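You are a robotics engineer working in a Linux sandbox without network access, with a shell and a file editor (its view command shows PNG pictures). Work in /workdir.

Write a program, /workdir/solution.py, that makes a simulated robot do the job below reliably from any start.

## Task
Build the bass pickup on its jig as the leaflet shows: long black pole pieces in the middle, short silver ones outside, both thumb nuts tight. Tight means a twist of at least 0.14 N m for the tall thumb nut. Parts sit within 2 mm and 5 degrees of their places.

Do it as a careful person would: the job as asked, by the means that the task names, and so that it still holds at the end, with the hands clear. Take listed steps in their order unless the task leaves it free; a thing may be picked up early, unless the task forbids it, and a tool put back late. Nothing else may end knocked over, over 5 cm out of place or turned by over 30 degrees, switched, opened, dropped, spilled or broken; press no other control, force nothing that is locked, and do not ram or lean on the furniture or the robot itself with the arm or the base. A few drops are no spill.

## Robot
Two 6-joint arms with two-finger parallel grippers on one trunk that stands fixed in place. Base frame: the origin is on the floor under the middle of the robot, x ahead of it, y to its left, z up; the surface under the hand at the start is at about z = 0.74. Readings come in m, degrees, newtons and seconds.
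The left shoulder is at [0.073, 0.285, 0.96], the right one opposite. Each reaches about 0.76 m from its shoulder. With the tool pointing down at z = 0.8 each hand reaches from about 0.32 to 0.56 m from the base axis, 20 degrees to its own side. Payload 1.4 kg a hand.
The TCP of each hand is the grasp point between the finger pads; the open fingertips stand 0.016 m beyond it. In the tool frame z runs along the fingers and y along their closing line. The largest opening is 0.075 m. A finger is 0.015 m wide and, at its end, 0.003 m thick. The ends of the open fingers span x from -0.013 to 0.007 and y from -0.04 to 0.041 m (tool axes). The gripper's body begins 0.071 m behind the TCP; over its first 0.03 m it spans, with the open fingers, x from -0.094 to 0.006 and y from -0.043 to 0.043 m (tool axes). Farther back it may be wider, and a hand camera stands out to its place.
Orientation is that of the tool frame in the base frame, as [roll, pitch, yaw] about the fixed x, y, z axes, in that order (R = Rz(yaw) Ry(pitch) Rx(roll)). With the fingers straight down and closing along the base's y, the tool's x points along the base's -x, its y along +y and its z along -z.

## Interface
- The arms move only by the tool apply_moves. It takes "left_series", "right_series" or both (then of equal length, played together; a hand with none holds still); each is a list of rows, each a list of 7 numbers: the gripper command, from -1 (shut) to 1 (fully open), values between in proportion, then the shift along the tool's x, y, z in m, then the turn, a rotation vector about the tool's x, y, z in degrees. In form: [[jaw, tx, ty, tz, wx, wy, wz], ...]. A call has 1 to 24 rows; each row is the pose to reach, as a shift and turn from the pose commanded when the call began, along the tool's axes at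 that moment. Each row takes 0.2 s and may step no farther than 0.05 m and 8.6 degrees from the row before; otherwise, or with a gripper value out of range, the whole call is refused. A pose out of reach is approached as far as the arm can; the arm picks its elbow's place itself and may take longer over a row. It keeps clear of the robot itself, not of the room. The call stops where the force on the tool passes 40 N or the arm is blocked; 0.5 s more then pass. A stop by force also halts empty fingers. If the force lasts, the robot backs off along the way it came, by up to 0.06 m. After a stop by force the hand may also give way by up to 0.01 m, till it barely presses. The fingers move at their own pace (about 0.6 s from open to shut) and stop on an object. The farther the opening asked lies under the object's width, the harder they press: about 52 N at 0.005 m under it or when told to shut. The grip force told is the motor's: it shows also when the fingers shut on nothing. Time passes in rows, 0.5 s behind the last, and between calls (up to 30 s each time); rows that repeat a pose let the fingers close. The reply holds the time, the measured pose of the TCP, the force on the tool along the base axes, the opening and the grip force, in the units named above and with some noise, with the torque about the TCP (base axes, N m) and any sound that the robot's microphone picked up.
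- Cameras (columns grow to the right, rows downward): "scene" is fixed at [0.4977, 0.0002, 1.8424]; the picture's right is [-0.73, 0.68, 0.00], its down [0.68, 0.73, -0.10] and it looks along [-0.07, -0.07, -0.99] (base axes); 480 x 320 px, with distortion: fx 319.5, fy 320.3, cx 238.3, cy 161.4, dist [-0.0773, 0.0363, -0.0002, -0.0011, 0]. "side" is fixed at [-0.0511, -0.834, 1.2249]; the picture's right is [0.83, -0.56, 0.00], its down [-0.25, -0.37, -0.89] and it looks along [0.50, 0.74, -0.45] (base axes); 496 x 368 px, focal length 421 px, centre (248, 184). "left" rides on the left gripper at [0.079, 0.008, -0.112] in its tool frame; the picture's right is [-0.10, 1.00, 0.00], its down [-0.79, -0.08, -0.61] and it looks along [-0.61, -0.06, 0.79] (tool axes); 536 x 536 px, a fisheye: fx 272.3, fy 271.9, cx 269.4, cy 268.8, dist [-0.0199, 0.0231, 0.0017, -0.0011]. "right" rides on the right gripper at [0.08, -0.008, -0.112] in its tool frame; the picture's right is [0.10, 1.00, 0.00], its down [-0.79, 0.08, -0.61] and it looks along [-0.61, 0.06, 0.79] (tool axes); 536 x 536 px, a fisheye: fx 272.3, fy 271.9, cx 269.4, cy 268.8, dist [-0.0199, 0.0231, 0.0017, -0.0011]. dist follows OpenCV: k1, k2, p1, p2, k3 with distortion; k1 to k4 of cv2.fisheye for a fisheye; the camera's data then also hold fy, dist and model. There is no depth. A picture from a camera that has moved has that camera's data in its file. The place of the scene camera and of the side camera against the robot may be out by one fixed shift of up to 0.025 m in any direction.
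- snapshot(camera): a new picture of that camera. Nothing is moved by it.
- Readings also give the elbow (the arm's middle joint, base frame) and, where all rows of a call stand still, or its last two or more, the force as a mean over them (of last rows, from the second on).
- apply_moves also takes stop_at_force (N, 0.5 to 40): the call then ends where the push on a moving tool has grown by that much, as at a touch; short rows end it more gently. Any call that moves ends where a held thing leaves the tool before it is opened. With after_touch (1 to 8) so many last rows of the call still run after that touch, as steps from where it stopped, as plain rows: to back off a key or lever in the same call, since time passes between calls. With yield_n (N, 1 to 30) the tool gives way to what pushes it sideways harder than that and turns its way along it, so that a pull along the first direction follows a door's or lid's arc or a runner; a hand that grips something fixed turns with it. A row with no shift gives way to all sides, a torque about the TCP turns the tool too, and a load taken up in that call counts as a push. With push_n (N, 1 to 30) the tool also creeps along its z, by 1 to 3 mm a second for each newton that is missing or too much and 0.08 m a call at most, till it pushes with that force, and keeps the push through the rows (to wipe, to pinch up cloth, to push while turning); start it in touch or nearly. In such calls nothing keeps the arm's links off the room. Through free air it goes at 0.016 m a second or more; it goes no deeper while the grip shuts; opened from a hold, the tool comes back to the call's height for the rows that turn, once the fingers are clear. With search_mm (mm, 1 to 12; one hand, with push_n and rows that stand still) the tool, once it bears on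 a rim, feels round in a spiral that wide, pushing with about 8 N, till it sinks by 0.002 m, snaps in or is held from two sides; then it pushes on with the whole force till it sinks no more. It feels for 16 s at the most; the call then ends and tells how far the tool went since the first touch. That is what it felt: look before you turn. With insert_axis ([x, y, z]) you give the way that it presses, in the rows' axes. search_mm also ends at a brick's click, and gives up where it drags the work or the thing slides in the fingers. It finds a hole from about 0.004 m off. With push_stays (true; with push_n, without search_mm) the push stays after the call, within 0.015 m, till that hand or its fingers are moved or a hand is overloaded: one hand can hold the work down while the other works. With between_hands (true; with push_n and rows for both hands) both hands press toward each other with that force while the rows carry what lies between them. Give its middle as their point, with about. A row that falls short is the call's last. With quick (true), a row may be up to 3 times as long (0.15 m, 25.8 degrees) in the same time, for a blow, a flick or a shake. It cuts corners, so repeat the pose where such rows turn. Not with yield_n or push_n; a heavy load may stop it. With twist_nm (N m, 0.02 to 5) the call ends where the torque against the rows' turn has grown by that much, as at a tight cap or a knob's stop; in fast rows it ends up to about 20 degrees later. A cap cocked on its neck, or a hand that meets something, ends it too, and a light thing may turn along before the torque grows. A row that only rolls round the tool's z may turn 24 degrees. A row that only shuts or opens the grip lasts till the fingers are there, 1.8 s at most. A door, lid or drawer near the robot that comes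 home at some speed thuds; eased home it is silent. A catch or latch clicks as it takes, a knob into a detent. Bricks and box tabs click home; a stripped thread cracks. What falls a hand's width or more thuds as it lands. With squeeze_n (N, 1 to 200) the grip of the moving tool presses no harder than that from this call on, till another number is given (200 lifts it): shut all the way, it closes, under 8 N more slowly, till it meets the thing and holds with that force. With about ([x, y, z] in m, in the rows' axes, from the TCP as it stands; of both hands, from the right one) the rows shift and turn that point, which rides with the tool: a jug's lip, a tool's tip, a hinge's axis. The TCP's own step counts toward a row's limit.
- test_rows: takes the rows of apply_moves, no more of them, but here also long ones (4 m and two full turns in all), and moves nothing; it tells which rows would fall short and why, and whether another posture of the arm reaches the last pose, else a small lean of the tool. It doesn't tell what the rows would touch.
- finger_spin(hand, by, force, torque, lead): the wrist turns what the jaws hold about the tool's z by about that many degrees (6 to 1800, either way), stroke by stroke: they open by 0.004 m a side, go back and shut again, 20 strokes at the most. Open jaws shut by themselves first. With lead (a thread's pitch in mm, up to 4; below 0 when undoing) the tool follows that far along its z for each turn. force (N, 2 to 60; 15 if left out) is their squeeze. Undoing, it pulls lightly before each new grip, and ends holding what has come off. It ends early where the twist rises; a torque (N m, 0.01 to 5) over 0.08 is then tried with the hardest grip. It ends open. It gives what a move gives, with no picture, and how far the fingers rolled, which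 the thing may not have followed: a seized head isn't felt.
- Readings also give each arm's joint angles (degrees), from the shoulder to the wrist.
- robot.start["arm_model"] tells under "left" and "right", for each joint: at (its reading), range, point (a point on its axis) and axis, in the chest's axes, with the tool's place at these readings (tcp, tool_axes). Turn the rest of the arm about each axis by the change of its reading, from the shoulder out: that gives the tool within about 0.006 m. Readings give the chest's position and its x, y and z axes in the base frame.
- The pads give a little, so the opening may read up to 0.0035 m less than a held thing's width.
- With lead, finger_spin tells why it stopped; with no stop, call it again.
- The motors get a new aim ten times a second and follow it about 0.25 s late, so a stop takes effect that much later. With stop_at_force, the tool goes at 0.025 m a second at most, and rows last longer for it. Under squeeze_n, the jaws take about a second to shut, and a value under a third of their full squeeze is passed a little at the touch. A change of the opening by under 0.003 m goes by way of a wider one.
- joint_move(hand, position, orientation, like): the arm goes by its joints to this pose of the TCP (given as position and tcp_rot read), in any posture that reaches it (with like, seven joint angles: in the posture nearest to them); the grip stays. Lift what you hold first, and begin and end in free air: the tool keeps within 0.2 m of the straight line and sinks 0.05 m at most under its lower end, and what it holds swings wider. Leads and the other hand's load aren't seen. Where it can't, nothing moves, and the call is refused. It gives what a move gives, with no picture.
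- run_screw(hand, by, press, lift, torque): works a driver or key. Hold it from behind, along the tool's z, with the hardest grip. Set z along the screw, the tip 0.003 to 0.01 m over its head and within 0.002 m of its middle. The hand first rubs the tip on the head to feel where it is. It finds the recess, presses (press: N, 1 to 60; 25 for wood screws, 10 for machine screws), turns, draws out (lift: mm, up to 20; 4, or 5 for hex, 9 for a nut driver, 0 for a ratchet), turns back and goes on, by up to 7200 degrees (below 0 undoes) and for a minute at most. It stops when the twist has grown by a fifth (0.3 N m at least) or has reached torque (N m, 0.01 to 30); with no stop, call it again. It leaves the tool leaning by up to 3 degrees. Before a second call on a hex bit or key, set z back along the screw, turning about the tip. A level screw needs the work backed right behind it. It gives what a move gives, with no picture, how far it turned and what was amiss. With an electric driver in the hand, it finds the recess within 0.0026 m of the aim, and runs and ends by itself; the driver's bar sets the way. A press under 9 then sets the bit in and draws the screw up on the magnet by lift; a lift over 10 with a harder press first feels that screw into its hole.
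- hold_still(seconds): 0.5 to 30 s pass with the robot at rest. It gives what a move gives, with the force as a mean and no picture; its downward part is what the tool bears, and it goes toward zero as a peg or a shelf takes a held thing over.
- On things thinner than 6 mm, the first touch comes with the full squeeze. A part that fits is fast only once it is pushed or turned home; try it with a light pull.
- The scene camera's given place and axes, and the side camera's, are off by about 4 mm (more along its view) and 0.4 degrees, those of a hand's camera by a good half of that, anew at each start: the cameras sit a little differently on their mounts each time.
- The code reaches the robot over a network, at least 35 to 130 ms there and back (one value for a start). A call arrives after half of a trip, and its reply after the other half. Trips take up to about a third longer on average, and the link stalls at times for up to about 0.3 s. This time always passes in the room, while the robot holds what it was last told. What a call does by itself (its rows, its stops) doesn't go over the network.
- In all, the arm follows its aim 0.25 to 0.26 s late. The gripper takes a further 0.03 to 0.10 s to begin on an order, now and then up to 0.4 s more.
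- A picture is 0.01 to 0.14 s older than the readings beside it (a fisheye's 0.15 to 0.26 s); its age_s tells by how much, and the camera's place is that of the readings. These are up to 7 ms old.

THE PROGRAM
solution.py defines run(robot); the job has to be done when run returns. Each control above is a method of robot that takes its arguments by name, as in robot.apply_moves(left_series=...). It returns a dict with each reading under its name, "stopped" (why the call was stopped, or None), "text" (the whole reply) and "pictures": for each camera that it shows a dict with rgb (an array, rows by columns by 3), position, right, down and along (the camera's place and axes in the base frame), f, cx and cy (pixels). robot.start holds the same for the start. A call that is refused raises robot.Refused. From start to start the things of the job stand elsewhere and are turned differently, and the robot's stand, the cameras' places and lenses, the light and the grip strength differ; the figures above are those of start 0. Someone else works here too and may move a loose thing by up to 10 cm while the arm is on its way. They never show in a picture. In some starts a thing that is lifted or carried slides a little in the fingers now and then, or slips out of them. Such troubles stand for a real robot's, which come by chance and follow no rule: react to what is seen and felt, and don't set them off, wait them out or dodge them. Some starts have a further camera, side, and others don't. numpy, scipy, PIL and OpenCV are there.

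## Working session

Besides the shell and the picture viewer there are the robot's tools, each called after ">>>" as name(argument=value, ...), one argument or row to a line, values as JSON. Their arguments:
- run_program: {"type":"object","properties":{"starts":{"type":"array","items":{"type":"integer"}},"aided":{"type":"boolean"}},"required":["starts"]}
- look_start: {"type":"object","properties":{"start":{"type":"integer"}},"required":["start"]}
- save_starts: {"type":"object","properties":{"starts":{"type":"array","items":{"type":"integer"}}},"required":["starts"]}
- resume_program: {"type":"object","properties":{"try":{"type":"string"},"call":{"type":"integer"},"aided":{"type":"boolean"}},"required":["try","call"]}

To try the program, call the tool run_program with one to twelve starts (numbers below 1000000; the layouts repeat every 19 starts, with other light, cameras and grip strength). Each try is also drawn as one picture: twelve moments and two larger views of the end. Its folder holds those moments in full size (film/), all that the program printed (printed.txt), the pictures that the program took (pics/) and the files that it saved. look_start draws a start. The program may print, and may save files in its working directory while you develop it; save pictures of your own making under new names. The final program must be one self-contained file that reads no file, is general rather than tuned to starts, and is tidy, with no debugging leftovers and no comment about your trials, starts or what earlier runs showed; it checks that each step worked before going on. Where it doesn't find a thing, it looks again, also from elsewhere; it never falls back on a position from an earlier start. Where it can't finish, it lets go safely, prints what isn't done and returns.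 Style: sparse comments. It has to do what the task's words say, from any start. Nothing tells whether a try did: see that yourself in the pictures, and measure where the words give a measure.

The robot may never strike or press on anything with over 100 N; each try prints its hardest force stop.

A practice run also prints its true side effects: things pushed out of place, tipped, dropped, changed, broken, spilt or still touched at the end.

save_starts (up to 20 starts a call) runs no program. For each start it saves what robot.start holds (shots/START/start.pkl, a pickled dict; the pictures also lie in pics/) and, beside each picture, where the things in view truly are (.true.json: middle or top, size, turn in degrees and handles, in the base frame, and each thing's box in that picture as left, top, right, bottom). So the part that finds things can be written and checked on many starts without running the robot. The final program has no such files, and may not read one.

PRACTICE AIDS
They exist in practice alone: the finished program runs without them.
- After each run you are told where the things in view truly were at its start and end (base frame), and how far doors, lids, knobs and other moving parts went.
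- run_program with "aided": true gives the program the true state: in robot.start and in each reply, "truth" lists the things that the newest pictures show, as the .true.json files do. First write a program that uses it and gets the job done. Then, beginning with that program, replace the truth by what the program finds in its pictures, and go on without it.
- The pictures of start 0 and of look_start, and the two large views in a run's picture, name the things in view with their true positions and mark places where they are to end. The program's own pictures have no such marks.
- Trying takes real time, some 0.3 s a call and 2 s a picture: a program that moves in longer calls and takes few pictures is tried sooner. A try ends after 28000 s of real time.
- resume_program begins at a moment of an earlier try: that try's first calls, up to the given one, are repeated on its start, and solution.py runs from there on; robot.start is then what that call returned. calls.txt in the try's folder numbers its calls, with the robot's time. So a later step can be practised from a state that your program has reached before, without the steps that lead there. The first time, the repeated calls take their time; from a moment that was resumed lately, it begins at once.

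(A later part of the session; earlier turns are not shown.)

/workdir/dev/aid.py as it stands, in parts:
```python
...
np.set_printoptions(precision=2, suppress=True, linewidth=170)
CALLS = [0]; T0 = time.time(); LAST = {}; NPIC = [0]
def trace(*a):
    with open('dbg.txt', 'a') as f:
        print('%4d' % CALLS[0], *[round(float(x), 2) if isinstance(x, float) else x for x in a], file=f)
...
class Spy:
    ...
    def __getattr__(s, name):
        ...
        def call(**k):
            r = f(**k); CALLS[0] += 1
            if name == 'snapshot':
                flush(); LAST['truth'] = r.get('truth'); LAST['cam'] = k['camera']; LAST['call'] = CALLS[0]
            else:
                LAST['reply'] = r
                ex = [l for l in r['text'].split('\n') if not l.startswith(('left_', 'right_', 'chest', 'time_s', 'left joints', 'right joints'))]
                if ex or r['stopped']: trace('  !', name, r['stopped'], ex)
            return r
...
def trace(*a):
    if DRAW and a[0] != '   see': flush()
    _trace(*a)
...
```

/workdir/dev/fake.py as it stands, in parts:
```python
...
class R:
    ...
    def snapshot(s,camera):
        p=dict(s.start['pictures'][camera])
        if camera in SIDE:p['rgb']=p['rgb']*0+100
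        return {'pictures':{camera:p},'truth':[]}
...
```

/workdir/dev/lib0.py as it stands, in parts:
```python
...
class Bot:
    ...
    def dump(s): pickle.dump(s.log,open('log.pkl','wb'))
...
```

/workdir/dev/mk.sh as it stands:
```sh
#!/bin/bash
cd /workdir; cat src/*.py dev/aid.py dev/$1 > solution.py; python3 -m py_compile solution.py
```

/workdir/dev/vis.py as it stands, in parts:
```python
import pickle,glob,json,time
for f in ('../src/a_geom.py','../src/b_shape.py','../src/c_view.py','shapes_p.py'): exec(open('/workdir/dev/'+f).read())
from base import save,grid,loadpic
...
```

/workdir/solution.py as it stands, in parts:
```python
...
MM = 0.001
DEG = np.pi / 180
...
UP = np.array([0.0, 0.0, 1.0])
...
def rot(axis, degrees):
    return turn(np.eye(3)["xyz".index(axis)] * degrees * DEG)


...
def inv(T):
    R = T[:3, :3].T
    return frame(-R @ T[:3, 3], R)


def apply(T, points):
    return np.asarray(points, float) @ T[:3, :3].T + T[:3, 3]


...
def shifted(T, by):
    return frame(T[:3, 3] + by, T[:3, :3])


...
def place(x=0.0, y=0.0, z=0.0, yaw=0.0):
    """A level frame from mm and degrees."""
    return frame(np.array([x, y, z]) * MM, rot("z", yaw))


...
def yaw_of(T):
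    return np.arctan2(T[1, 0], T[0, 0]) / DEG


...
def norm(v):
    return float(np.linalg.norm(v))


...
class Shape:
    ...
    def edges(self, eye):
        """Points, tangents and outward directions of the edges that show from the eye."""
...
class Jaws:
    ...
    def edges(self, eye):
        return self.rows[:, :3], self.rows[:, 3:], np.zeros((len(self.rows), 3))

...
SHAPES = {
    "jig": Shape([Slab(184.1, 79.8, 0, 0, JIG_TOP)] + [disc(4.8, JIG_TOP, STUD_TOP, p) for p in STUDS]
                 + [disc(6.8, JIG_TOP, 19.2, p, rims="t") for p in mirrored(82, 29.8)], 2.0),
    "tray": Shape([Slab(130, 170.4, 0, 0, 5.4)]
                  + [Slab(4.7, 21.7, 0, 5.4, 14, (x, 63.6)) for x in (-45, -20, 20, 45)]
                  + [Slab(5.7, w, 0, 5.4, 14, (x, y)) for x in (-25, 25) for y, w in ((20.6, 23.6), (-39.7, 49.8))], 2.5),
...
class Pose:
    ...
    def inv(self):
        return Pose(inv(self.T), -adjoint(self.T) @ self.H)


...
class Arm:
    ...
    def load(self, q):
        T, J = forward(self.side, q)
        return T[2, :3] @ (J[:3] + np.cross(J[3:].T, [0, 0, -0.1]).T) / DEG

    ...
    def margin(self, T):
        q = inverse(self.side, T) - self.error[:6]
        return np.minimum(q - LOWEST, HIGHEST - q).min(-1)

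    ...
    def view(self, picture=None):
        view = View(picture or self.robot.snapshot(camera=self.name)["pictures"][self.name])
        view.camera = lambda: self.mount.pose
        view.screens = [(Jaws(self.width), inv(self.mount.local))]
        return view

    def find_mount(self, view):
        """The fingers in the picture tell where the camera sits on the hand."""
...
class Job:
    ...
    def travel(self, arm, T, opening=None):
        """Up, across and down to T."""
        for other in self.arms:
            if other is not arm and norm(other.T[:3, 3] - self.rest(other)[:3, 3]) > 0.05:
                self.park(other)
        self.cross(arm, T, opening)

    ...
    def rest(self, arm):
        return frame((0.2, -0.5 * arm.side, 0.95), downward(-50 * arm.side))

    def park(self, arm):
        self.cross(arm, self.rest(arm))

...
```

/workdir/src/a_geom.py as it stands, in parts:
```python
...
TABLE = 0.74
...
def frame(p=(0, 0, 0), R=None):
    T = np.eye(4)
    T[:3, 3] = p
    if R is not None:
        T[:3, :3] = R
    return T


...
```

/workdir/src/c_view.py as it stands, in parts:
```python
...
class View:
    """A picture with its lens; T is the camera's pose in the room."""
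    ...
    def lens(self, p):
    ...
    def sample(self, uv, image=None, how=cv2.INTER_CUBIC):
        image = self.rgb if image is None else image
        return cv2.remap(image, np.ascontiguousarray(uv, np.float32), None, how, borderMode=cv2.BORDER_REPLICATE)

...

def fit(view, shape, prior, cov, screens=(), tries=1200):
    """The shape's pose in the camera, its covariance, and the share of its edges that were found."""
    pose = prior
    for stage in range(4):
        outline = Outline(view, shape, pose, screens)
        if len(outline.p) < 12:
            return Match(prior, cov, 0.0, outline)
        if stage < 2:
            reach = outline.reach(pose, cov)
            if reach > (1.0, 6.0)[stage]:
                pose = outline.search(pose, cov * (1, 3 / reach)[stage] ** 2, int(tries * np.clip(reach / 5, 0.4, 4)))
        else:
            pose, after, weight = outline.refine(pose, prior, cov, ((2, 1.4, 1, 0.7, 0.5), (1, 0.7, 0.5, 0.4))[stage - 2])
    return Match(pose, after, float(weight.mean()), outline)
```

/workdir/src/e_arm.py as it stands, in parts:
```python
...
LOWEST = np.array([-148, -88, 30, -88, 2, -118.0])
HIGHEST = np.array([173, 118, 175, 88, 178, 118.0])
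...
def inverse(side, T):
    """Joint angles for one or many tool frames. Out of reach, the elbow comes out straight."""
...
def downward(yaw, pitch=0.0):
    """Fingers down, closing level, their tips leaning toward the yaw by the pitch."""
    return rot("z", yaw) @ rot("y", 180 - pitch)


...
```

View /workdir/v/a.png

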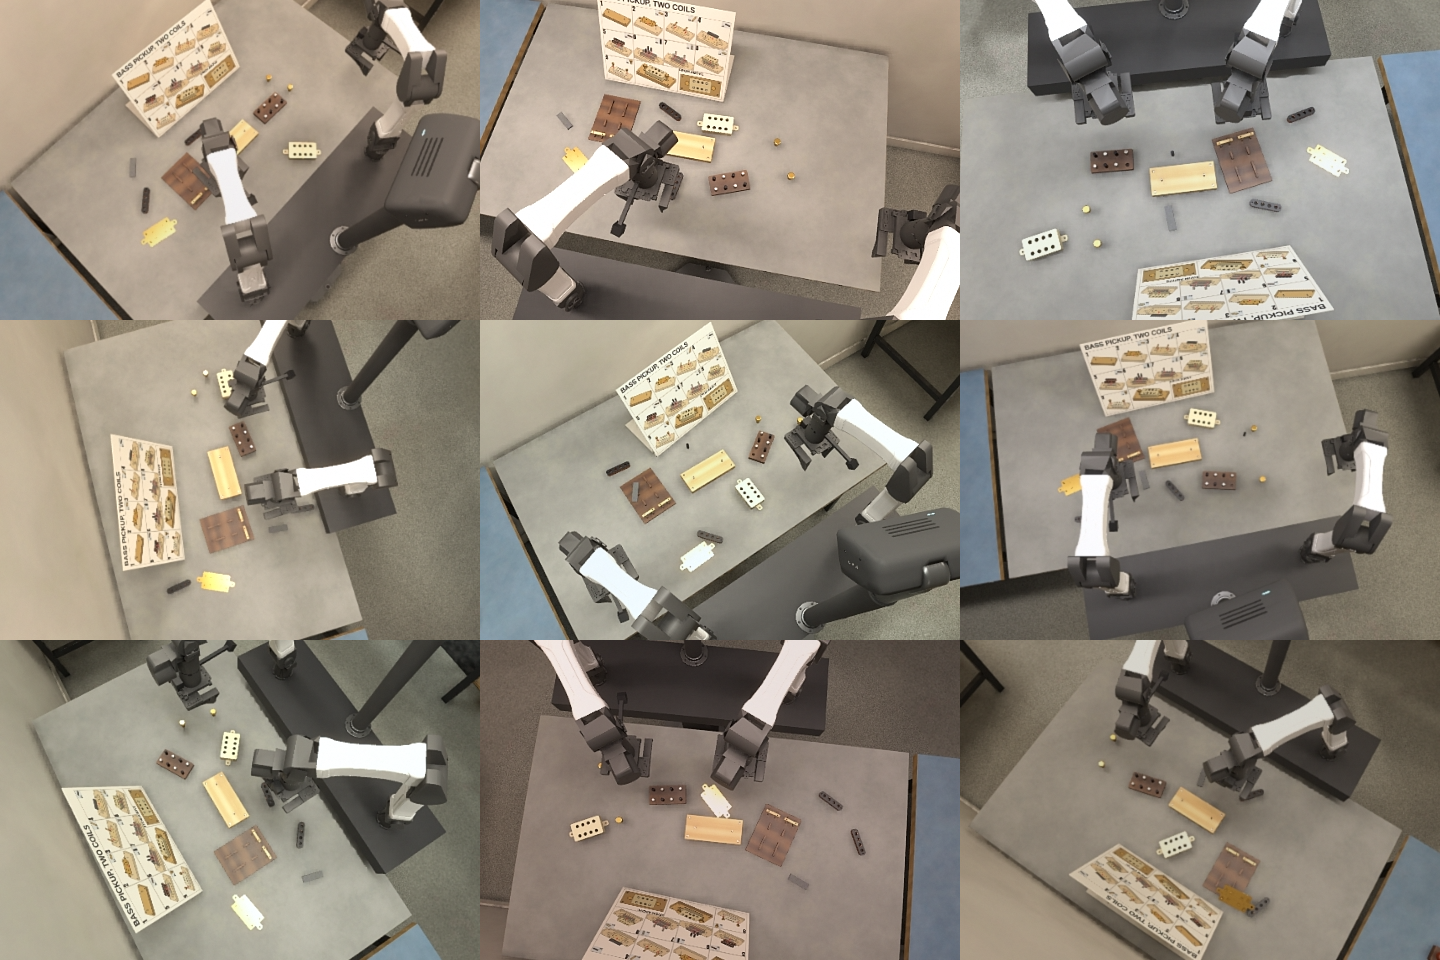

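```bash
cd /workdir; df -h . | tail -1; du -sh runs; python3 - <<'E'
import sys
G={}
exec(''.join(open('src/'+f).read() for f in ['a_geom.py','b_shape.py','c_view.py','d_world.py','e_arm.py','f_plan.py']),G);globals().update(G)
np.set_printoptions(precision=2,suppress=True,linewidth=150)
def aimed(point,yaw,pitch,distance):
    R=downward(yaw,pitch);spot=np.array([.08,0,-.112])+distance*np.array([-np.sin(.3),0,np.cos(.3)]);return frame(np.array([*point,TABLE])-R@spot,R)
for p,y,pi,d in [((.47,.05),-20,5,.40),((.5,.02),-90,10,.25),((.5,.02),30,0,.27),((.5,.02),-35,30,.25),((.57,.14),-90,10,.25),((.57,.14),30,0,.27),((.54,-.04),-90,10,.25),((.54,-.04),30,0,.27),((.63,.25),0,20,.33),((.55,.5),30,10,.33),((.31,.33),0,-20,.36),((.30,.12),-50,-15,.34)]:
    T=aimed(p,y,pi,d);q=inverse(-1,T);print(p,y,pi,d,T[:3,3],q,np.minimum(q-LOWEST,HIGHEST-q).min().round(1))
E
```

```text
/dev/vda        252G  2.3G   79G   3% /
788M	runs
(0.47, 0.05) -20 5 0.4 [0.41 0.07 1.01] [32.19 48.21 28.91 97.99 91.05 12.14] -10.0
(0.5, 0.02) -90 10 0.25 [0.5  0.04 0.87] [ 32.33  72.99  13.76  87.86  81.56 -57.27] -16.2
(0.5, 0.02) 30 0 0.27 [0.5  0.02 0.89] [28.33 72.38 13.76 93.86 90.   58.33] -16.2
(0.5, 0.02) -35 30 0.25 [0.45 0.05 0.85] [31.85 30.09 98.36 21.58 88.42 -2.73] 66.4
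(0.57, 0.14) -90 10 0.25 [0.57 0.16 0.87] [ 17.26  73.48  13.76  89.76  80.45 -72.49] -16.2
(0.57, 0.14) 30 0 0.27 [0.57 0.14 0.89] [14.12 73.05 13.76 93.19 90.   44.12] -16.2
(0.54, -0.04) -90 10 0.25 [ 0.54 -0.02  0.87] [ 35.19  74.91  13.76  85.53  81.84 -54.4 ] -16.2
(0.54, -0.04) 30 0 0.27 [ 0.54 -0.04  0.89] [31.52 74.21 13.76 92.03 90.   61.52] -16.2
(0.63, 0.25) 0 20 0.33 [0.54 0.25 0.93] [ 6.09 41.18 60.94 57.98 92.08  5.73] 30.0
(0.55, 0.5) 30 10 0.33 [0.5  0.47 0.94] [-21.6   55.15  32.37  82.59  91.45   8.27] 2.4
(0.31, 0.33) 0 -20 0.36 [0.36 0.33 0.97] [-4.26 36.47 66.05 97.43 91.46 -4.  ] -9.4
(0.3, 0.12) -50 -15 0.34 [0.32 0.09 0.95] [40.63 38.77 63.66 92.37 92.42 -9.06] -4.4
```

```bash
cd /workdir; python3 - <<'E'
import re
s=open('src/c_view.py').read()
s+='''

class Template:
    """The edges that a part shows from above when it rests in one way, for a search over the table."""

    def __init__(self, shape, rest, cell):
        self.rest, self.cell = rest, cell * MM
        main = max(shape.slabs, key=lambda s: s.half.prod() * (s.rims != "b") * (s.z1 + 0.01))
        self.z = apply(rest, [0, 0, main.z1])[2] if rest[2, 2] > 0.9 else apply(rest, shape.middle)[2]
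        p, t, _ = shape.edges(apply(inv(rest), UP * 5))
        p, t = apply(rest, p), t @ rest[:3, :3].T
        keep = (np.abs(t[:, 2]) < 0.5) & (np.abs(p[:, 2] - self.z) < 6 * MM)
        self.p, self.normal = p[keep, :2] / self.cell, np.arctan2(t[keep, 0], -t[keep, 1])
        self.half = int(np.linalg.norm(self.p, axis=1).max()) + 2
        upright = abs(rest[2, 2]) > 0.9
        period = 1 if upright and np.ptp(np.linalg.norm(self.p, axis=1)) < 0.1 else 180 if upright else 360
        self.yaws = np.linspace(0, period, int(period * DEG * self.half / 1.6) + 1, endpoint=False)

    def kernel(self, yaw):
        kernel = np.zeros((2 * self.half + 1, 2 * self.half + 1, 2), np.float32)
        i, j = (np.round(self.p @ rot("z", yaw)[:2, :2].T).astype(int) + self.half).T
        angle = 2 * (self.normal + yaw * DEG)
        np.add.at(kernel, (i, j), np.c_[np.cos(angle), np.sin(angle)] / len(angle))
        return kernel

    def spots(self, view, camera, open_to, box, count, blur=0.7):
        """The best places within the box (x0, x1, y0, y1) as (score, frame); open_to masks the picture."""
        pad = self.half * self.cell
        xs, ys = (np.arange(a - pad, b + pad + self.cell, self.cell) for a, b in (box[:2], box[2:]))
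        grid = np.stack(np.broadcast_arrays(xs[:, None], ys, TABLE + self.z), -1)
        uv = view.lens(apply(inv(camera), grid))
        image = cv2.GaussianBlur(np.sqrt(view.sample(uv).clip(0) + 8), (0, 0), 0.8)
        gx, gy = (cv2.Sobel(image, -1, *d, ksize=1) for d in ((0, 1), (1, 0)))
        xx, xy, yy = ((a * b).sum(-1) for a, b in ((gx, gx), (gx, gy), (gy, gy)))
        weight = view.sample(uv, open_to, cv2.INTER_LINEAR) / (xx + yy + 0.4)
        field = cv2.GaussianBlur(np.dstack([(xx - yy) * weight, 2 * xy * weight]), (0, 0), blur)
        scores = np.array([cv2.matchTemplate(field, self.kernel(yaw), cv2.TM_CCORR) for yaw in self.yaws])
        best, found = scores.max(0), []
        for _ in range(count):
            i, j = np.unravel_index(best.argmax(), best.shape)
            T = frame((xs[i + self.half], ys[j + self.half], TABLE), rot("z", self.yaws[scores[:, i, j].argmax()]))
            found.append((float(best[i, j]), T @ self.rest))
            cv2.circle(best, (int(j), int(i)), max(5, self.half // 2), -1, -1)
        return found


def lying(radius, length, slope=0.0):
    """A round part on its side; the radius is that of its lower end."""
    T = frame(UP * radius * MM * np.cos(slope * DEG), rot("y", 90 - slope))
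    return shifted(T, [-length * MM / 2, 0, 0])


RESTS = {"spacer": [place(z=14), place()], "long pole": [place(), lying(4.75, 28)], "short pole": [place(), lying(4.75, 25)],
         "nut": [place(), lying(5.75, 28.5, 12.6)]}
CELLS = {"jig": 3, "tray": 3, "rack": 2.5, "plate": 2.5, "shell": 2.5, "coil": 2, "bar": 2}
TEMPLATES = {kind: [Template(shape, rest, CELLS.get(kind, 1.5)) for rest in RESTS.get(kind, [place()])]
             for kind, shape in SHAPES.items()}
'''
s=s.replace('''def fit(view, shape, prior, cov, screens=(), tries=1200):
    """The shape's pose in the camera, its covariance, and the share of its edges that were found."""
    pose = prior
''','''def fit(view, shape, prior, cov, screens=(), tries=1200, guess=None):
    """The shape's pose in the camera, its covariance, and the share of its edges that were found."""
    pose = prior if guess is None else guess
''')
open('src/c_view.py','w').write(s)
E
cat > dev/d1.py <<'E'
@guarded
def run(robot):
    job = Job(robot); RECORD[0] = True
    pickle.dump({k: v for k, v in robot.start.items()}, open('start.pkl', 'wb'))
    for arm in job.arms: trace('mount', arm.find_mount(arm.view(robot.start['pictures'][arm.name])))
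    for arm in job.arms[::-1]: job.park(arm)
    def viewpoint(arm, point, yaw, pitch, distance):
        for lean in range(pitch, 50, 3):
            T = job.aimed(arm, np.array([*point, TABLE]), yaw, lean, distance)
            if arm.margin(T) > 6: return T
    jig = None
    for arm in job.arms:
        s = -arm.side
        for p, yaw, pitch, d in [((.47, .05 * s), -25, 0, .36), (None, -85, 0, .24), (None, 25, 0, .25), ((.64, .22 * s), 0, 15, .30), ((.55, .5 * s), 30, 0, .31), ((.30, .36 * s), 20, -20, .32), ((.29, .1 * s), -50, -20, .31)]:
            T = viewpoint(arm, jig if p is None else p, yaw * s, pitch, d)
            if T is None: trace('skip', p); continue
            job.travel(arm, T); view = arm.view()
            if jig is None:
                sp = TEMPLATES['jig'][0].spots(view, view.camera().T, np.ones(view.rgb.shape[:2], np.float32), (.35, .65, -.2, .25), 3, 1.5)
                trace([(round(a, 2), T[:2, 3], yaw_of(T)) for a, T in sp]); jig = sp[0][1][:2, 3]
    job.park(arm); robot.snapshot(camera='scene')
E
python3 - <<'E'
s=open('/workdir/dev/aid.py').read()
s=s.replace("NPIC = [0]","NPIC = [0]; RECORD = [False]")
s=s.replace("r = f(**k); CALLS[0] += 1\n","r = f(**k); CALLS[0] += 1\n            if RECORD[0]: os.makedirs('rec', exist_ok=True); pickle.dump((name, r), open('rec/%04d.pkl' % CALLS[0], 'wb'))\n")
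open('/workdir/dev/aid.py','w').write(s)
E
cd dev; ./mk.sh d1.py; cat > /tmp/t.py <<'E'
import pickle,time,os
os.chdir('/tmp');G={'__name__':'sol'};exec(open('/workdir/solution.py').read(),G);globals().update({k:v for k,v in G.items() if not k.startswith('__')})
for k,ts in TEMPLATES.items():
    for t in ts: print(k,round(t.z*1e3,1),len(t.p),t.half,len(t.yaws))
for s in (0,3,4,6,10,13):
    st=pickle.load(open(f'/workdir/shots/{s}/start.pkl','rb'))
    for h in ('left','right'):
        v=View(st['pictures'][h]);t0=time.time()
        sp=TEMPLATES['jig'][0].spots(v,v.T,np.ones(v.rgb.shape[:2],np.float32),(.35,.65,-.2,.25),2,1.5)
        print(s,h,[(round(a,2),T[:2,3],round(yaw_of(T))) for a,T in sp],round(time.time()-t0,2))
E
python3 /tmp/t.py; python3 fake.py 3; cat /tmp/fake_start3/dbg.txt
```

```text
jig 18.1 328 35 69
tray 5.4 240 37 73
rack 12.1 380 28 55
plate 1.6 362 29 57
spacer 19.9 160 18 36
spacer 5.9 160 18 36
bar 6.0 152 19 38
coil 12.6 308 24 48
long pole 27.0 40 4 1
long pole 4.8 94 11 44
short pole 24.0 40 4 1
short pole 4.8 84 10 40
shell 21.5 472 24 48
nut 28.5 80 8 1
nut 8.7 76 13 52
0 left [(0.4, array([ 0.5 , -0.04]), 86), (0.29, array([ 0.4 , -0.02]), 86)] 0.43
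0 right [(0.33, array([ 0.52, -0.09]), 81), (0.27, array([ 0.43, -0.07]), 83)] 0.46
3 left [(0.45, array([0.57, 0.13]), 91), (0.31, array([0.61, 0.21]), 8)] 0.37
3 right [(0.42, array([0.5 , 0.06]), 91), (0.29, array([ 0.42, -0.05]), 104)] 0.33
4 left [(0.4, array([0.45, 0.02]), 91), (0.28, array([ 0.46, -0.03]), 91)] 0.32
4 right [(0.49, array([ 0.46, -0.03]), 89), (0.27, array([0.49, 0.14]), 3)] 0.32
6 left [(0.44, array([0.45, 0.11]), 91), (0.28, array([0.37, 0.11]), 91)] 0.33
6 right [(0.34, array([0.43, 0.09]), 91), (0.29, array([ 0.61, -0.15]), 172)] 0.44
10 left [(0.51, array([ 0.51, -0.  ]), 89), (0.34, array([ 0.42, -0.  ]), 91)] 0.37
10 right [(0.49, array([0.48, 0.01]), 91), (0.31, array([0.55, 0.19]), 5)] 0.4
13 left [(0.52, array([0.48, 0.09]), 89), (0.29, array([0.54, 0.16]), 10)] 0.36
13 right [(0.54, array([0.51, 0.07]), 89), (0.3, array([0.47, 0.25]), 94)] 0.37
57.4
   0 mount True
   0 mount True
   4 [(0.0, array([ 0.37, -0.09]), np.float64(140.8695652173913)), (0.0, array([ 0.64, -0.18]), np.float64(44.34782608695652)), (0.0, array([ 0.36, -0.02]), np.float64(54.78260869565217))]
  33 cpu 2.5 real 1.17
```

>>> run_program(
  starts=[0,1,2,3,5,7,8,9,10,15,16,17],
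  aided=true,
)

```text
start 0: the program ran to its end; ended at 64 s after 34 calls; force stops 0; side effects: none; picture: runs/013_start0/film.png
truly, at the start (base frame, m): pickup base plate middle [0.33, -0.014, 0.757], turned 71.0 degrees; ferrite bar middle [0.607, -0.028, 0.743], turned -126.0 degrees; maple spacer middle [0.462, 0.18, 0.757], turned 3.0 degrees; pickup coil middle [0.328, 0.077, 0.746], turned -64.0 degrees; maple spacer middle [0.466, 0.116, 0.757], turned 3.0 degrees; pickup coil middle [0.464, 0.296, 0.746], turned -90.0 degrees; short pole piece middle [0.405, -0.171, 0.752], turned -15.0 degrees; long pole piece middle [0.44, -0.298, 0.759], turned -69.0 degrees; long pole piece middle [0.461, -0.354, 0.759], turned -69.0 degrees; short pole piece middle [0.45, -0.326, 0.757], turned -69.0 degrees; short pole piece middle [0.472, -0.286, 0.757], turned -69.0 degrees; long pole piece middle [0.461, -0.258, 0.759], turned -69.0 degrees; long pole piece middle [0.482, -0.314, 0.759], turned -69.0 degrees; short pole piece middle [0.493, -0.342, 0.757], turned -69.0 degrees; pickup shell middle [0.69, -0.354, 0.751], turned 54.0 degrees; tall thumb nut middle [0.423, -0.515, 0.754], turned -147.0 degrees
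truly, at the end (base frame, m): pickup base plate middle [0.33, -0.014, 0.757], turned 71.0 degrees; ferrite bar middle [0.607, -0.028, 0.743], turned -126.0 degrees; maple spacer middle [0.462, 0.18, 0.757], turned 3.0 degrees; pickup coil middle [0.328, 0.077, 0.746], turned -64.0 degrees; maple spacer middle [0.466, 0.116, 0.757], turned 3.0 degrees; pickup coil middle [0.464, 0.296, 0.746], turned -90.0 degrees; short pole piece middle [0.405, -0.171, 0.752], turned -15.0 degrees; long pole piece middle [0.44, -0.298, 0.759], turned -69.0 degrees; long pole piece middle [0.461, -0.354, 0.759], turned -69.0 degrees; short pole piece middle [0.45, -0.326, 0.757], turned -69.0 degrees; short pole piece middle [0.472, -0.286, 0.757], turned -69.0 degrees; long pole piece middle [0.461, -0.258, 0.759], turned -69.0 degrees; long pole piece middle [0.482, -0.314, 0.759], turned -69.0 degrees; short pole piece middle [0.493, -0.342, 0.757], turned -69.0 degrees; pickup shell middle [0.69, -0.354, 0.751], turned 54.0 degrees; tall thumb nut middle [0.423, -0.515, 0.754], turned -147.0 degrees

start 1: the program ran to its end; ended at 62 s after 33 calls; force stops 0; side effects: none; picture: runs/013_start1/film.png
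truly, at the start (base frame, m): pickup base plate middle [0.419, 0.369, 0.749], turned -103.0 degrees; ferrite bar middle [0.653, 0.276, 0.743], turned 135.0 degrees; maple spacer middle [0.404, 0.201, 0.757], turned 0.0 degrees; pickup coil middle [0.53, 0.326, 0.746], turned -48.0 degrees; maple spacer middle [0.404, 0.136, 0.757], turned 0.0 degrees; pickup coil middle [0.573, 0.041, 0.746], turned 85.0 degrees; short pole piece middle [0.434, -0.185, 0.757], turned -92.0 degrees; long pole piece middle [0.433, -0.215, 0.759], turned -92.0 degrees; long pole piece middle [0.431, -0.275, 0.759], turned -92.0 degrees; short pole piece middle [0.432, -0.245, 0.757], turned -92.0 degrees; short pole piece middle [0.467, -0.216, 0.757], turned -92.0 degrees; long pole piece middle [0.468, -0.186, 0.759], turned -92.0 degrees; long pole piece middle [0.466, -0.246, 0.759], turned -92.0 degrees; short pole piece middle [0.465, -0.276, 0.757], turned -92.0 degrees; pickup shell middle [0.251, -0.178, 0.751], turned -138.0 degrees; tall thumb nut middle [0.533, -0.316, 0.754], turned -18.0 degrees
truly, at the end (base frame, m): pickup base plate middle [0.419, 0.369, 0.749], turned -103.0 degrees; ferrite bar middle [0.653, 0.276, 0.743], turned 135.0 degrees; maple spacer middle [0.404, 0.201, 0.757], turned 0.0 degrees; pickup coil middle [0.53, 0.326, 0.746], turned -48.0 degrees; maple spacer middle [0.404, 0.136, 0.757], turned 0.0 degrees; pickup coil middle [0.573, 0.041, 0.746], turned 85.0 degrees; short pole piece middle [0.434, -0.185, 0.757], turned -92.0 degrees; long pole piece middle [0.433, -0.215, 0.759], turned -92.0 degrees; long pole piece middle [0.431, -0.275, 0.759], turned -92.0 degrees; short pole piece middle [0.432, -0.245, 0.757], turned -92.0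 degrees; short pole piece middle [0.467, -0.216, 0.757], turned -92.0 degrees; long pole piece middle [0.468, -0.186, 0.759], turned -92.0 degrees; long pole piece middle [0.466, -0.246, 0.759], turned -92.0 degrees; short pole piece middle [0.465, -0.276, 0.757], turned -92.0 degrees; pickup shell middle [0.251, -0.178, 0.751], turned -138.0 degrees; tall thumb nut middle [0.533, -0.316, 0.754], turned -18.0 degrees

start 2: the program ran to its end; ended at 60 s after 33 calls; force stops 0; side effects: none; picture: runs/013_start2/film.png
truly, at the start (base frame, m): pickup base plate middle [0.36, 0.251, 0.759], turned -98.0 degrees; ferrite bar middle [0.387, 0.016, 0.743], turned 153.0 degrees; maple spacer middle [0.494, 0.19, 0.757], turned -9.0 degrees; pickup coil middle [0.34, 0.265, 0.746], turned -105.0 degrees; maple spacer middle [0.483, 0.126, 0.757], turned -9.0 degrees; pickup coil middle [0.484, 0.31, 0.746], turned 23.0 degrees; short pole piece middle [0.353, -0.193, 0.757], turned -70.0 degrees; long pole piece middle [0.363, -0.221, 0.759], turned -70.0 degrees; long pole piece middle [0.384, -0.277, 0.759], turned -70.0 degrees; short pole piece middle [0.374, -0.249, 0.757], turned -70.0 degrees; short pole piece middle [0.395, -0.209, 0.757], turned -70.0 degrees; long pole piece middle [0.385, -0.181, 0.759], turned -70.0 degrees; long pole piece middle [0.406, -0.237, 0.759], turned -70.0 degrees; short pole piece middle [0.416, -0.265, 0.757], turned -70.0 degrees; pickup shell middle [0.611, -0.241, 0.751], turned -45.0 degrees; tall thumb nut middle [0.46, -0.397, 0.754], turned -59.0 degrees
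truly, at the end (base frame, m): pickup base plate middle [0.36, 0.251, 0.759], turned -98.0 degrees; ferrite bar middle [0.387, 0.016, 0.743], turned 153.0 degrees; maple spacer middle [0.494, 0.19, 0.757], turned -9.0 degrees; pickup coil middle [0.34, 0.265, 0.746], turned -105.0 degrees; maple spacer middle [0.483, 0.126, 0.757], turned -9.0 degrees; pickup coil middle [0.484, 0.31, 0.746], turned 23.0 degrees; short pole piece middle [0.353, -0.193, 0.757], turned -70.0 degrees; long pole piece middle [0.363, -0.221, 0.759], turned -70.0 degrees; long pole piece middle [0.384, -0.277, 0.759], turned -70.0 degrees; short pole piece middle [0.374, -0.249, 0.757], turned -70.0 degrees; short pole piece middle [0.395, -0.209, 0.757], turned -70.0 degrees; long pole piece middle [0.385, -0.181, 0.759], turned -70.0 degrees; long pole piece middle [0.406, -0.237, 0.759], turned -70.0 degrees; short pole piece middle [0.416, -0.265, 0.757], turned -70.0 degrees; pickup shell middle [0.611, -0.241, 0.751], turned -45.0 degrees; tall thumb nut middle [0.46, -0.397, 0.754], turned -59.0 degrees

start 3: the program ran to its end; ended at 59 s after 32 calls; force stops 0; side effects: none; picture: runs/013_start3/film.png
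truly, at the start (base frame, m): pickup base plate middle [0.433, 0.447, 0.749], turned 55.0 degrees; ferrite bar middle [0.566, 0.537, 0.743], turned -127.0 degrees; maple spacer middle [0.537, 0.405, 0.757], turned -2.0 degrees; pickup coil middle [0.416, 0.12, 0.746], turned -8.0 degrees; maple spacer middle [0.535, 0.34, 0.757], turned -2.0 degrees; pickup coil middle [0.662, 0.195, 0.746], turned 62.0 degrees; short pole piece middle [0.425, -0.005, 0.757], turned -70.0 degrees; long pole piece middle [0.435, -0.033, 0.759], turned -70.0 degrees; long pole piece middle [0.456, -0.089, 0.759], turned -70.0 degrees; short pole piece middle [0.446, -0.061, 0.757], turned -70.0 degrees; short pole piece middle [0.467, -0.021, 0.757], turned -70.0 degrees; long pole piece middle [0.457, 0.007, 0.759], turned -70.0 degrees; long pole piece middle [0.477, -0.049, 0.759], turned -70.0 degrees; short pole piece middle [0.488, -0.078, 0.757], turned -70.0 degrees; pickup shell middle [0.641, 0.03, 0.751], turned 93.0 degrees; tall thumb nut middle [0.509, -0.225, 0.754], turned -174.0 degrees
truly, at the end (base frame, m): pickup base plate middle [0.433, 0.447, 0.749], turned 55.0 degrees; ferrite bar middle [0.566, 0.537, 0.743], turned -127.0 degrees; maple spacer middle [0.537, 0.405, 0.757], turned -2.0 degrees; pickup coil middle [0.416, 0.12, 0.746], turned -8.0 degrees; maple spacer middle [0.535, 0.34, 0.757], turned -2.0 degrees; pickup coil middle [0.662, 0.195, 0.746], turned 62.0 degrees; short pole piece middle [0.425, -0.005, 0.757], turned -70.0 degrees; long pole piece middle [0.435, -0.033, 0.759], turned -70.0 degrees; long pole piece middle [0.456, -0.089, 0.759], turned -70.0 degrees; short pole piece middle [0.446, -0.061, 0.757], turned -70.0 degrees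; long pole piece middle [0.457, 0.007, 0.759], turned -70.0 degrees; long pole piece middle [0.477, -0.049, 0.759], turned -70.0 degrees; short pole piece middle [0.488, -0.078, 0.757], turned -70.0 degrees; pickup shell middle [0.641, 0.03, 0.751], turned 93.0 degrees; tall thumb nut middle [0.509, -0.225, 0.754], turned -174.0 degrees; tall thumb nut middle [0.613, -0.168, 0.754], turned 105.0 degrees

start 5: the program ran to its end; ended at 61 s after 33 calls; force stops 0; side effects: none; picture: runs/013_start5/film.png
truly, at the start (base frame, m): pickup base plate middle [0.443, 0.399, 0.749], turned 52.0 degrees; ferrite bar middle [0.556, -0.078, 0.743], turned -175.0 degrees; maple spacer middle [0.344, 0.166, 0.757], turned 10.0 degrees; pickup coil middle [0.294, 0.345, 0.746], turned 105.0 degrees; maple spacer middle [0.356, 0.102, 0.757], turned 10.0 degrees; pickup coil middle [0.553, 0.192, 0.746], turned 71.0 degrees; short pole piece middle [0.357, -0.184, 0.757], turned -92.0 degrees; long pole piece middle [0.356, -0.214, 0.759], turned -92.0 degrees; long pole piece middle [0.354, -0.274, 0.759], turned -92.0 degrees; short pole piece middle [0.355, -0.244, 0.757], turned -92.0 degrees; short pole piece middle [0.39, -0.215, 0.757], turned -92.0 degrees; long pole piece middle [0.373, -0.052, 0.754], turned -10.0 degrees; long pole piece middle [0.389, -0.245, 0.759], turned -92.0 degrees; short pole piece middle [0.388, -0.275, 0.757], turned -92.0 degrees; pickup shell middle [0.59, -0.433, 0.751], turned -78.0 degrees; tall thumb nut middle [0.604, -0.28, 0.754], turned 31.0 degrees
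truly, at the end (base frame, m): pickup base plate middle [0.443, 0.399, 0.749], turned 52.0 degrees; ferrite bar middle [0.556, -0.078, 0.743], turned -175.0 degrees; maple spacer middle [0.344, 0.166, 0.757], turned 10.0 degrees; pickup coil middle [0.294, 0.345, 0.746], turned 105.0 degrees; maple spacer middle [0.356, 0.102, 0.757], turned 10.0 degrees; pickup coil middle [0.553, 0.192, 0.746], turned 71.0 degrees; short pole piece middle [0.357, -0.184, 0.757], turned -92.0 degrees; long pole piece middle [0.356, -0.214, 0.759], turned -92.0 degrees; long pole piece middle [0.354, -0.274, 0.759], turned -92.0 degrees; short pole piece middle [0.355, -0.244, 0.757], turned -92.0 degrees; short pole piece middle [0.39, -0.215, 0.757], turned -92.0 degrees; long pole piece middle [0.373, -0.052, 0.754], turned -10.0 degrees; long pole piece middle [0.389, -0.245, 0.759], turned -92.0 degrees; short pole piece middle [0.388, -0.275, 0.757], turned -92.0 degrees; pickup shell middle [0.59, -0.433, 0.751], turned -78.0 degrees; tall thumb nut middle [0.604, -0.28, 0.754], turned 31.0 degrees

start 7: the program ran to its end; ended at 58 s after 31 calls; force stops 0; side effects: none; picture: runs/013_start7/film.png
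truly, at the start (base frame, m): pickup base plate middle [0.587, 0.491, 0.749], turned -24.0 degrees; ferrite bar middle [0.316, 0.37, 0.743], turned -7.0 degrees; maple spacer middle [0.433, 0.351, 0.757], turned 2.0 degrees; pickup coil middle [0.212, 0.325, 0.746], turned -7.0 degrees; maple spacer middle [0.436, 0.286, 0.757], turned 2.0 degrees; pickup coil middle [0.718, 0.471, 0.746], turned 9.0 degrees; short pole piece middle [0.328, 0.056, 0.757], turned -84.0 degrees; long pole piece middle [0.331, 0.026, 0.759], turned -84.0 degrees; long pole piece middle [0.338, -0.034, 0.759], turned -84.0 degrees; short pole piece middle [0.335, -0.004, 0.757], turned -84.0 degrees; short pole piece middle [0.365, 0.03, 0.757], turned -84.0 degrees; long pole piece middle [0.362, 0.06, 0.759], turned -84.0 degrees; long pole piece middle [0.369, 0.0, 0.759], turned -84.0 degrees; short pole piece middle [0.372, -0.03, 0.757], turned -84.0 degrees; pickup shell middle [0.348, -0.206, 0.751], turned -92.0 degrees; tall thumb nut middle [0.415, -0.268, 0.754], turned 121.0 degrees
truly, at the end (base frame, m): pickup base plate middle [0.587, 0.491, 0.749], turned -24.0 degrees; ferrite bar middle [0.316, 0.37, 0.743], turned -7.0 degrees; maple spacer middle [0.433, 0.351, 0.757], turned 2.0 degrees; pickup coil middle [0.212, 0.325, 0.746], turned -7.0 degrees; maple spacer middle [0.436, 0.286, 0.757], turned 2.0 degrees; pickup coil middle [0.718, 0.471, 0.746], turned 9.0 degrees; short pole piece middle [0.328, 0.056, 0.757], turned -84.0 degrees; long pole piece middle [0.331, 0.026, 0.759], turned -84.0 degrees; long pole piece middle [0.338, -0.034, 0.759], turned -84.0 degrees; short pole piece middle [0.335, -0.004, 0.757], turned -84.0 degrees; short pole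 piece middle [0.365, 0.03, 0.757], turned -84.0 degrees; long pole piece middle [0.362, 0.06, 0.759], turned -84.0 degrees; long pole piece middle [0.369, 0.0, 0.759], turned -84.0 degrees; short pole piece middle [0.372, -0.03, 0.757], turned -84.0 degrees; pickup shell middle [0.348, -0.206, 0.751], turned -92.0 degrees; tall thumb nut middle [0.415, -0.268, 0.754], turned 121.0 degrees

start 8: the program ran to its end; ended at 55 s after 31 calls; force stops 0; side effects: none; picture: runs/013_start8/film.png
truly, at the start (base frame, m): pickup base plate middle [0.311, 0.167, 0.749], turned 93.0 degrees; ferrite bar middle [0.621, 0.228, 0.757], turned 144.0 degrees; maple spacer middle [0.529, 0.227, 0.757], turned 2.0 degrees; pickup coil middle [0.343, 0.096, 0.746], turned 39.0 degrees; maple spacer middle [0.531, 0.162, 0.757], turned 2.0 degrees; pickup coil middle [0.74, 0.236, 0.746], turned 84.0 degrees; short pole piece middle [0.485, -0.224, 0.757], turned -55.0 degrees; long pole piece middle [0.502, -0.249, 0.759], turned -55.0 degrees; long pole piece middle [0.536, -0.298, 0.759], turned -55.0 degrees; short pole piece middle [0.519, -0.273, 0.757], turned -55.0 degrees; short pole piece middle [0.53, -0.229, 0.757], turned -55.0 degrees; long pole piece middle [0.675, -0.022, 0.754], turned -24.0 degrees; long pole piece middle [0.547, -0.254, 0.759], turned -55.0 degrees; short pole piece middle [0.564, -0.279, 0.757], turned -55.0 degrees; pickup shell middle [0.395, -0.105, 0.751], turned -179.0 degrees; tall thumb nut middle [0.623, -0.305, 0.754], turned 143.0 degrees
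truly, at the end (base frame, m): pickup base plate middle [0.311, 0.167, 0.749], turned 93.0 degrees; ferrite bar middle [0.621, 0.228, 0.757], turned 144.0 degrees; maple spacer middle [0.529, 0.227, 0.757], turned 2.0 degrees; pickup coil middle [0.343, 0.096, 0.746], turned 39.0 degrees; maple spacer middle [0.531, 0.162, 0.757], turned 2.0 degrees; pickup coil middle [0.74, 0.236, 0.746], turned 84.0 degrees; short pole piece middle [0.485, -0.224, 0.757], turned -55.0 degrees; long pole piece middle [0.502, -0.249, 0.759], turned -55.0 degrees; long pole piece middle [0.536, -0.298, 0.759], turned -55.0 degrees; short pole piece middle [0.519, -0.273, 0.757], turned -55.0 degrees; short pole piece middle [0.53, -0.229, 0.757], turned -55.0 degrees; long pole piece middle [0.675, -0.022, 0.754], turned -24.0 degrees; long pole piece middle [0.547, -0.254, 0.759], turned -55.0 degrees; short pole piece middle [0.564, -0.279, 0.757], turned -55.0 degrees; pickup shell middle [0.395, -0.105, 0.751], turned -179.0 degrees; tall thumb nut middle [0.623, -0.305, 0.754], turned 143.0 degrees

start 9: the program ran to its end; ended at 63 s after 34 calls; force stops 0; side effects: none; picture: runs/013_start9/film.png
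truly, at the start (base frame, m): pickup base plate middle [0.459, 0.443, 0.749], turned -77.0 degrees; ferrite bar middle [0.426, 0.195, 0.743], turned 7.0 degrees; maple spacer middle [0.508, 0.281, 0.757], turned 11.0 degrees; pickup coil middle [0.324, 0.416, 0.746], turned -94.0 degrees; maple spacer middle [0.521, 0.217, 0.757], turned 11.0 degrees; pickup coil middle [0.366, 0.093, 0.746], turned -148.0 degrees; short pole piece middle [0.366, -0.023, 0.757], turned -103.0 degrees; long pole piece middle [0.359, -0.052, 0.759], turned -103.0 degrees; long pole piece middle [0.525, -0.196, 0.754], turned 33.0 degrees; short pole piece middle [0.352, -0.081, 0.757], turned -103.0 degrees; short pole piece middle [0.392, -0.06, 0.757], turned -103.0 degrees; long pole piece middle [0.399, -0.03, 0.759], turned -103.0 degrees; long pole piece middle [0.385, -0.089, 0.759], turned -103.0 degrees; short pole piece middle [0.379, -0.118, 0.757], turned -103.0 degrees; pickup shell middle [0.612, -0.053, 0.751], turned 69.0 degrees; tall thumb nut middle [0.346, -0.222, 0.754], turned -65.0 degrees
truly, at the end (base frame, m): pickup base plate middle [0.459, 0.443, 0.749], turned -77.0 degrees; ferrite bar middle [0.426, 0.195, 0.743], turned 7.0 degrees; maple spacer middle [0.508, 0.281, 0.757], turned 11.0 degrees; pickup coil middle [0.324, 0.416, 0.746], turned -94.0 degrees; maple spacer middle [0.521, 0.217, 0.757], turned 11.0 degrees; pickup coil middle [0.366, 0.093, 0.746], turned -148.0 degrees; short pole piece middle [0.366, -0.023, 0.757], turned -103.0 degrees; long pole piece middle [0.359, -0.052, 0.759], turned -103.0 degrees; long pole piece middle [0.525, -0.196, 0.754], turned 33.0 degrees; short pole piece middle [0.352, -0.081, 0.757], turned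 -103.0 degrees; short pole piece middle [0.392, -0.06, 0.757], turned -103.0 degrees; long pole piece middle [0.399, -0.03, 0.759], turned -103.0 degrees; long pole piece middle [0.385, -0.089, 0.759], turned -103.0 degrees; short pole piece middle [0.379, -0.118, 0.757], turned -103.0 degrees; pickup shell middle [0.612, -0.053, 0.751], turned 69.0 degrees; tall thumb nut middle [0.346, -0.222, 0.754], turned -65.0 degrees

start 10: the program ran to its end; ended at 61 s after 33 calls; force stops 0; side effects: none; picture: runs/013_start10/film.png
truly, at the start (base frame, m): pickup base plate middle [0.368, -0.003, 0.762], turned 148.0 degrees; ferrite bar middle [0.371, 0.289, 0.743], turned -123.0 degrees; maple spacer middle [0.515, 0.285, 0.757], turned 6.0 degrees; pickup coil middle [0.341, -0.009, 0.747], turned -147.0 degrees; maple spacer middle [0.522, 0.22, 0.757], turned 6.0 degrees; pickup coil middle [0.639, 0.048, 0.746], turned 24.0 degrees; short pole piece middle [0.412, -0.144, 0.757], turned -98.0 degrees; long pole piece middle [0.408, -0.173, 0.759], turned -98.0 degrees; long pole piece middle [0.4, -0.233, 0.759], turned -98.0 degrees; short pole piece middle [0.404, -0.203, 0.757], turned -98.0 degrees; short pole piece middle [0.442, -0.178, 0.757], turned -98.0 degrees; long pole piece middle [0.446, -0.148, 0.759], turned -98.0 degrees; long pole piece middle [0.438, -0.208, 0.759], turned -98.0 degrees; short pole piece middle [0.434, -0.237, 0.757], turned -98.0 degrees; pickup shell middle [0.57, -0.156, 0.751], turned -107.0 degrees; tall thumb nut middle [0.431, -0.325, 0.754], turned -138.0 degrees
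truly, at the end (base frame, m): pickup base plate middle [0.368, -0.003, 0.762], turned 148.0 degrees; ferrite bar middle [0.371, 0.289, 0.743], turned -123.0 degrees; maple spacer middle [0.515, 0.285, 0.757], turned 6.0 degrees; pickup coil middle [0.341, -0.009, 0.747], turned -147.0 degrees; maple spacer middle [0.522, 0.22, 0.757], turned 6.0 degrees; pickup coil middle [0.639, 0.048, 0.746], turned 24.0 degrees; short pole piece middle [0.412, -0.144, 0.757], turned -98.0 degrees; long pole piece middle [0.408, -0.173, 0.759], turned -98.0 degrees; long pole piece middle [0.4, -0.233, 0.759], turned -98.0 degrees; short pole piece middle [0.404, -0.203, 0.757], turned -98.0 degrees; short pole piece middle [0.442, -0.178, 0.757], turned -98.0 degrees; long pole piece middle [0.446, -0.148, 0.759], turned -98.0 degrees; long pole piece middle [0.438, -0.208, 0.759], turned -98.0 degrees; short pole piece middle [0.434, -0.237, 0.757], turned -98.0 degrees; pickup shell middle [0.57, -0.156, 0.751], turned -107.0 degrees; tall thumb nut middle [0.431, -0.325, 0.754], turned -138.0 degrees

start 15: the program ran to its end; ended at 60 s after 33 calls; force stops 0; side effects: none; picture: runs/013_start15/film.png
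truly, at the start (base frame, m): pickup base plate middle [0.569, 0.419, 0.749], turned -125.0 degrees; ferrite bar middle [0.311, 0.045, 0.743], turned 129.0 degrees; maple spacer middle [0.492, 0.238, 0.757], turned 20.0 degrees; pickup coil middle [0.382, 0.21, 0.746], turned 33.0 degrees; maple spacer middle [0.514, 0.177, 0.757], turned 20.0 degrees; pickup coil middle [0.424, 0.391, 0.746], turned 124.0 degrees; short pole piece middle [0.33, -0.041, 0.757], turned -112.0 degrees; long pole piece middle [0.318, -0.069, 0.759], turned -112.0 degrees; long pole piece middle [0.295, -0.124, 0.759], turned -112.0 degrees; short pole piece middle [0.307, -0.097, 0.757], turned -112.0 degrees; short pole piece middle [0.35, -0.082, 0.757], turned -112.0 degrees; long pole piece middle [0.361, -0.054, 0.759], turned -112.0 degrees; long pole piece middle [0.338, -0.11, 0.759], turned -112.0 degrees; short pole piece middle [0.306, -0.165, 0.745], turned -20.0 degrees; pickup shell middle [0.585, -0.098, 0.751], turned -146.0 degrees; tall thumb nut middle [0.474, -0.314, 0.754], turned 66.0 degrees
truly, at the end (base frame, m): pickup base plate middle [0.569, 0.419, 0.749], turned -125.0 degrees; ferrite bar middle [0.311, 0.045, 0.743], turned 129.0 degrees; maple spacer middle [0.492, 0.238, 0.757], turned 20.0 degrees; pickup coil middle [0.382, 0.21, 0.746], turned 33.0 degrees; maple spacer middle [0.514, 0.177, 0.757], turned 20.0 degrees; pickup coil middle [0.424, 0.391, 0.746], turned 124.0 degrees; short pole piece middle [0.33, -0.041, 0.757], turned -112.0 degrees; long pole piece middle [0.318, -0.069, 0.759], turned -112.0 degrees; long pole piece middle [0.295, -0.124, 0.759], turned -112.0 degrees; short pole piece middle [0.307, -0.097, 0.757],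 turned -112.0 degrees; short pole piece middle [0.35, -0.082, 0.757], turned -112.0 degrees; long pole piece middle [0.361, -0.054, 0.759], turned -112.0 degrees; long pole piece middle [0.338, -0.11, 0.759], turned -112.0 degrees; short pole piece middle [0.306, -0.165, 0.745], turned -20.0 degrees; pickup shell middle [0.585, -0.098, 0.751], turned -146.0 degrees; tall thumb nut middle [0.474, -0.314, 0.754], turned 66.0 degrees

start 16: the program ran to its end; ended at 60 s after 33 calls; force stops 0; side effects: none; picture: runs/013_start16/film.png
truly, at the start (base frame, m): pickup base plate middle [0.636, 0.289, 0.763], turned -85.0 degrees; ferrite bar middle [0.336, -0.03, 0.743], turned -165.0 degrees; maple spacer middle [0.504, 0.265, 0.757], turned 3.0 degrees; pickup coil middle [0.298, 0.152, 0.746], turned -39.0 degrees; maple spacer middle [0.507, 0.2, 0.757], turned 3.0 degrees; pickup coil middle [0.615, 0.369, 0.746], turned -19.0 degrees; short pole piece middle [0.439, -0.139, 0.757], turned -75.0 degrees; long pole piece middle [0.446, -0.168, 0.759], turned -75.0 degrees; long pole piece middle [0.461, -0.226, 0.759], turned -75.0 degrees; short pole piece middle [0.454, -0.197, 0.757], turned -75.0 degrees; short pole piece middle [0.479, -0.159, 0.757], turned -75.0 degrees; long pole piece middle [0.472, -0.13, 0.759], turned -75.0 degrees; long pole piece middle [0.487, -0.188, 0.759], turned -75.0 degrees; short pole piece middle [0.494, -0.217, 0.757], turned -75.0 degrees; pickup shell middle [0.591, 0.025, 0.751], turned 145.0 degrees; tall thumb nut middle [0.389, -0.38, 0.754], turned 34.0 degrees
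truly, at the end (base frame, m): pickup base plate middle [0.636, 0.289, 0.763], turned -85.0 degrees; ferrite bar middle [0.336, -0.03, 0.743], turned -165.0 degrees; maple spacer middle [0.504, 0.265, 0.757], turned 3.0 degrees; pickup coil middle [0.298, 0.152, 0.746], turned -39.0 degrees; maple spacer middle [0.507, 0.2, 0.757], turned 3.0 degrees; pickup coil middle [0.615, 0.369, 0.746], turned -19.0 degrees; short pole piece middle [0.439, -0.139, 0.757], turned -75.0 degrees; long pole piece middle [0.446, -0.168, 0.759], turned -75.0 degrees; long pole piece middle [0.461, -0.226, 0.759], turned -75.0 degrees; short pole piece middle [0.454, -0.197, 0.757], turned -75.0 degrees; short pole piece middle [0.479, -0.159, 0.757], turned -75.0 degrees; long pole piece middle [0.472, -0.13, 0.759], turned -75.0 degrees; long pole piece middle [0.487, -0.188, 0.759], turned -75.0 degrees; short pole piece middle [0.494, -0.217, 0.757], turned -75.0 degrees; pickup shell middle [0.591, 0.025, 0.751], turned 145.0 degrees; tall thumb nut middle [0.389, -0.38, 0.754], turned 34.0 degrees

start 17: the program ran to its end; ended at 56 s after 31 calls; force stops 0; side effects: none; picture: runs/013_start17/film.png
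truly, at the start (base frame, m): pickup base plate middle [0.599, 0.046, 0.753], turned -93.0 degrees; ferrite bar middle [0.559, -0.11, 0.743], turned 56.0 degrees; maple spacer middle [0.437, 0.157, 0.757], turned 0.0 degrees; pickup coil middle [0.267, 0.072, 0.746], turned -172.0 degrees; maple spacer middle [0.437, 0.092, 0.757], turned 0.0 degrees; pickup coil middle [0.412, 0.238, 0.746], turned -8.0 degrees; short pole piece middle [0.344, -0.177, 0.757], turned -63.0 degrees; long pole piece middle [0.357, -0.204, 0.759], turned -63.0 degrees; long pole piece middle [0.385, -0.257, 0.759], turned -63.0 degrees; short pole piece middle [0.371, -0.231, 0.757], turned -63.0 degrees; short pole piece middle [0.388, -0.188, 0.757], turned -63.0 degrees; long pole piece middle [0.374, -0.162, 0.759], turned -63.0 degrees; long pole piece middle [0.401, -0.215, 0.759], turned -63.0 degrees; short pole piece middle [0.415, -0.242, 0.757], turned -63.0 degrees; pickup shell middle [0.565, -0.391, 0.751], turned -69.0 degrees; tall thumb nut middle [0.269, -0.404, 0.754], turned -151.0 degrees
truly, at the end (base frame, m): pickup base plate middle [0.599, 0.046, 0.753], turned -93.0 degrees; ferrite bar middle [0.559, -0.11, 0.743], turned 56.0 degrees; maple spacer middle [0.437, 0.157, 0.757], turned 0.0 degrees; pickup coil middle [0.267, 0.072, 0.746], turned -172.0 degrees; maple spacer middle [0.437, 0.092, 0.757], turned 0.0 degrees; pickup coil middle [0.412, 0.238, 0.746], turned -8.0 degrees; short pole piece middle [0.344, -0.177, 0.757], turned -63.0 degrees; long pole piece middle [0.357, -0.204, 0.759], turned -63.0 degrees; long pole piece middle [0.385, -0.257, 0.759], turned -63.0 degrees; short pole piece middle [0.371, -0.231, 0.757], turned -63.0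 degrees; short pole piece middle [0.388, -0.188, 0.757], turned -63.0 degrees; long pole piece middle [0.374, -0.162, 0.759], turned -63.0 degrees; long pole piece middle [0.401, -0.215, 0.759], turned -63.0 degrees; short pole piece middle [0.415, -0.242, 0.757], turned -63.0 degrees; pickup shell middle [0.565, -0.391, 0.751], turned -69.0 degrees; tall thumb nut middle [0.269, -0.404, 0.754], turned -151.0 degrees
```

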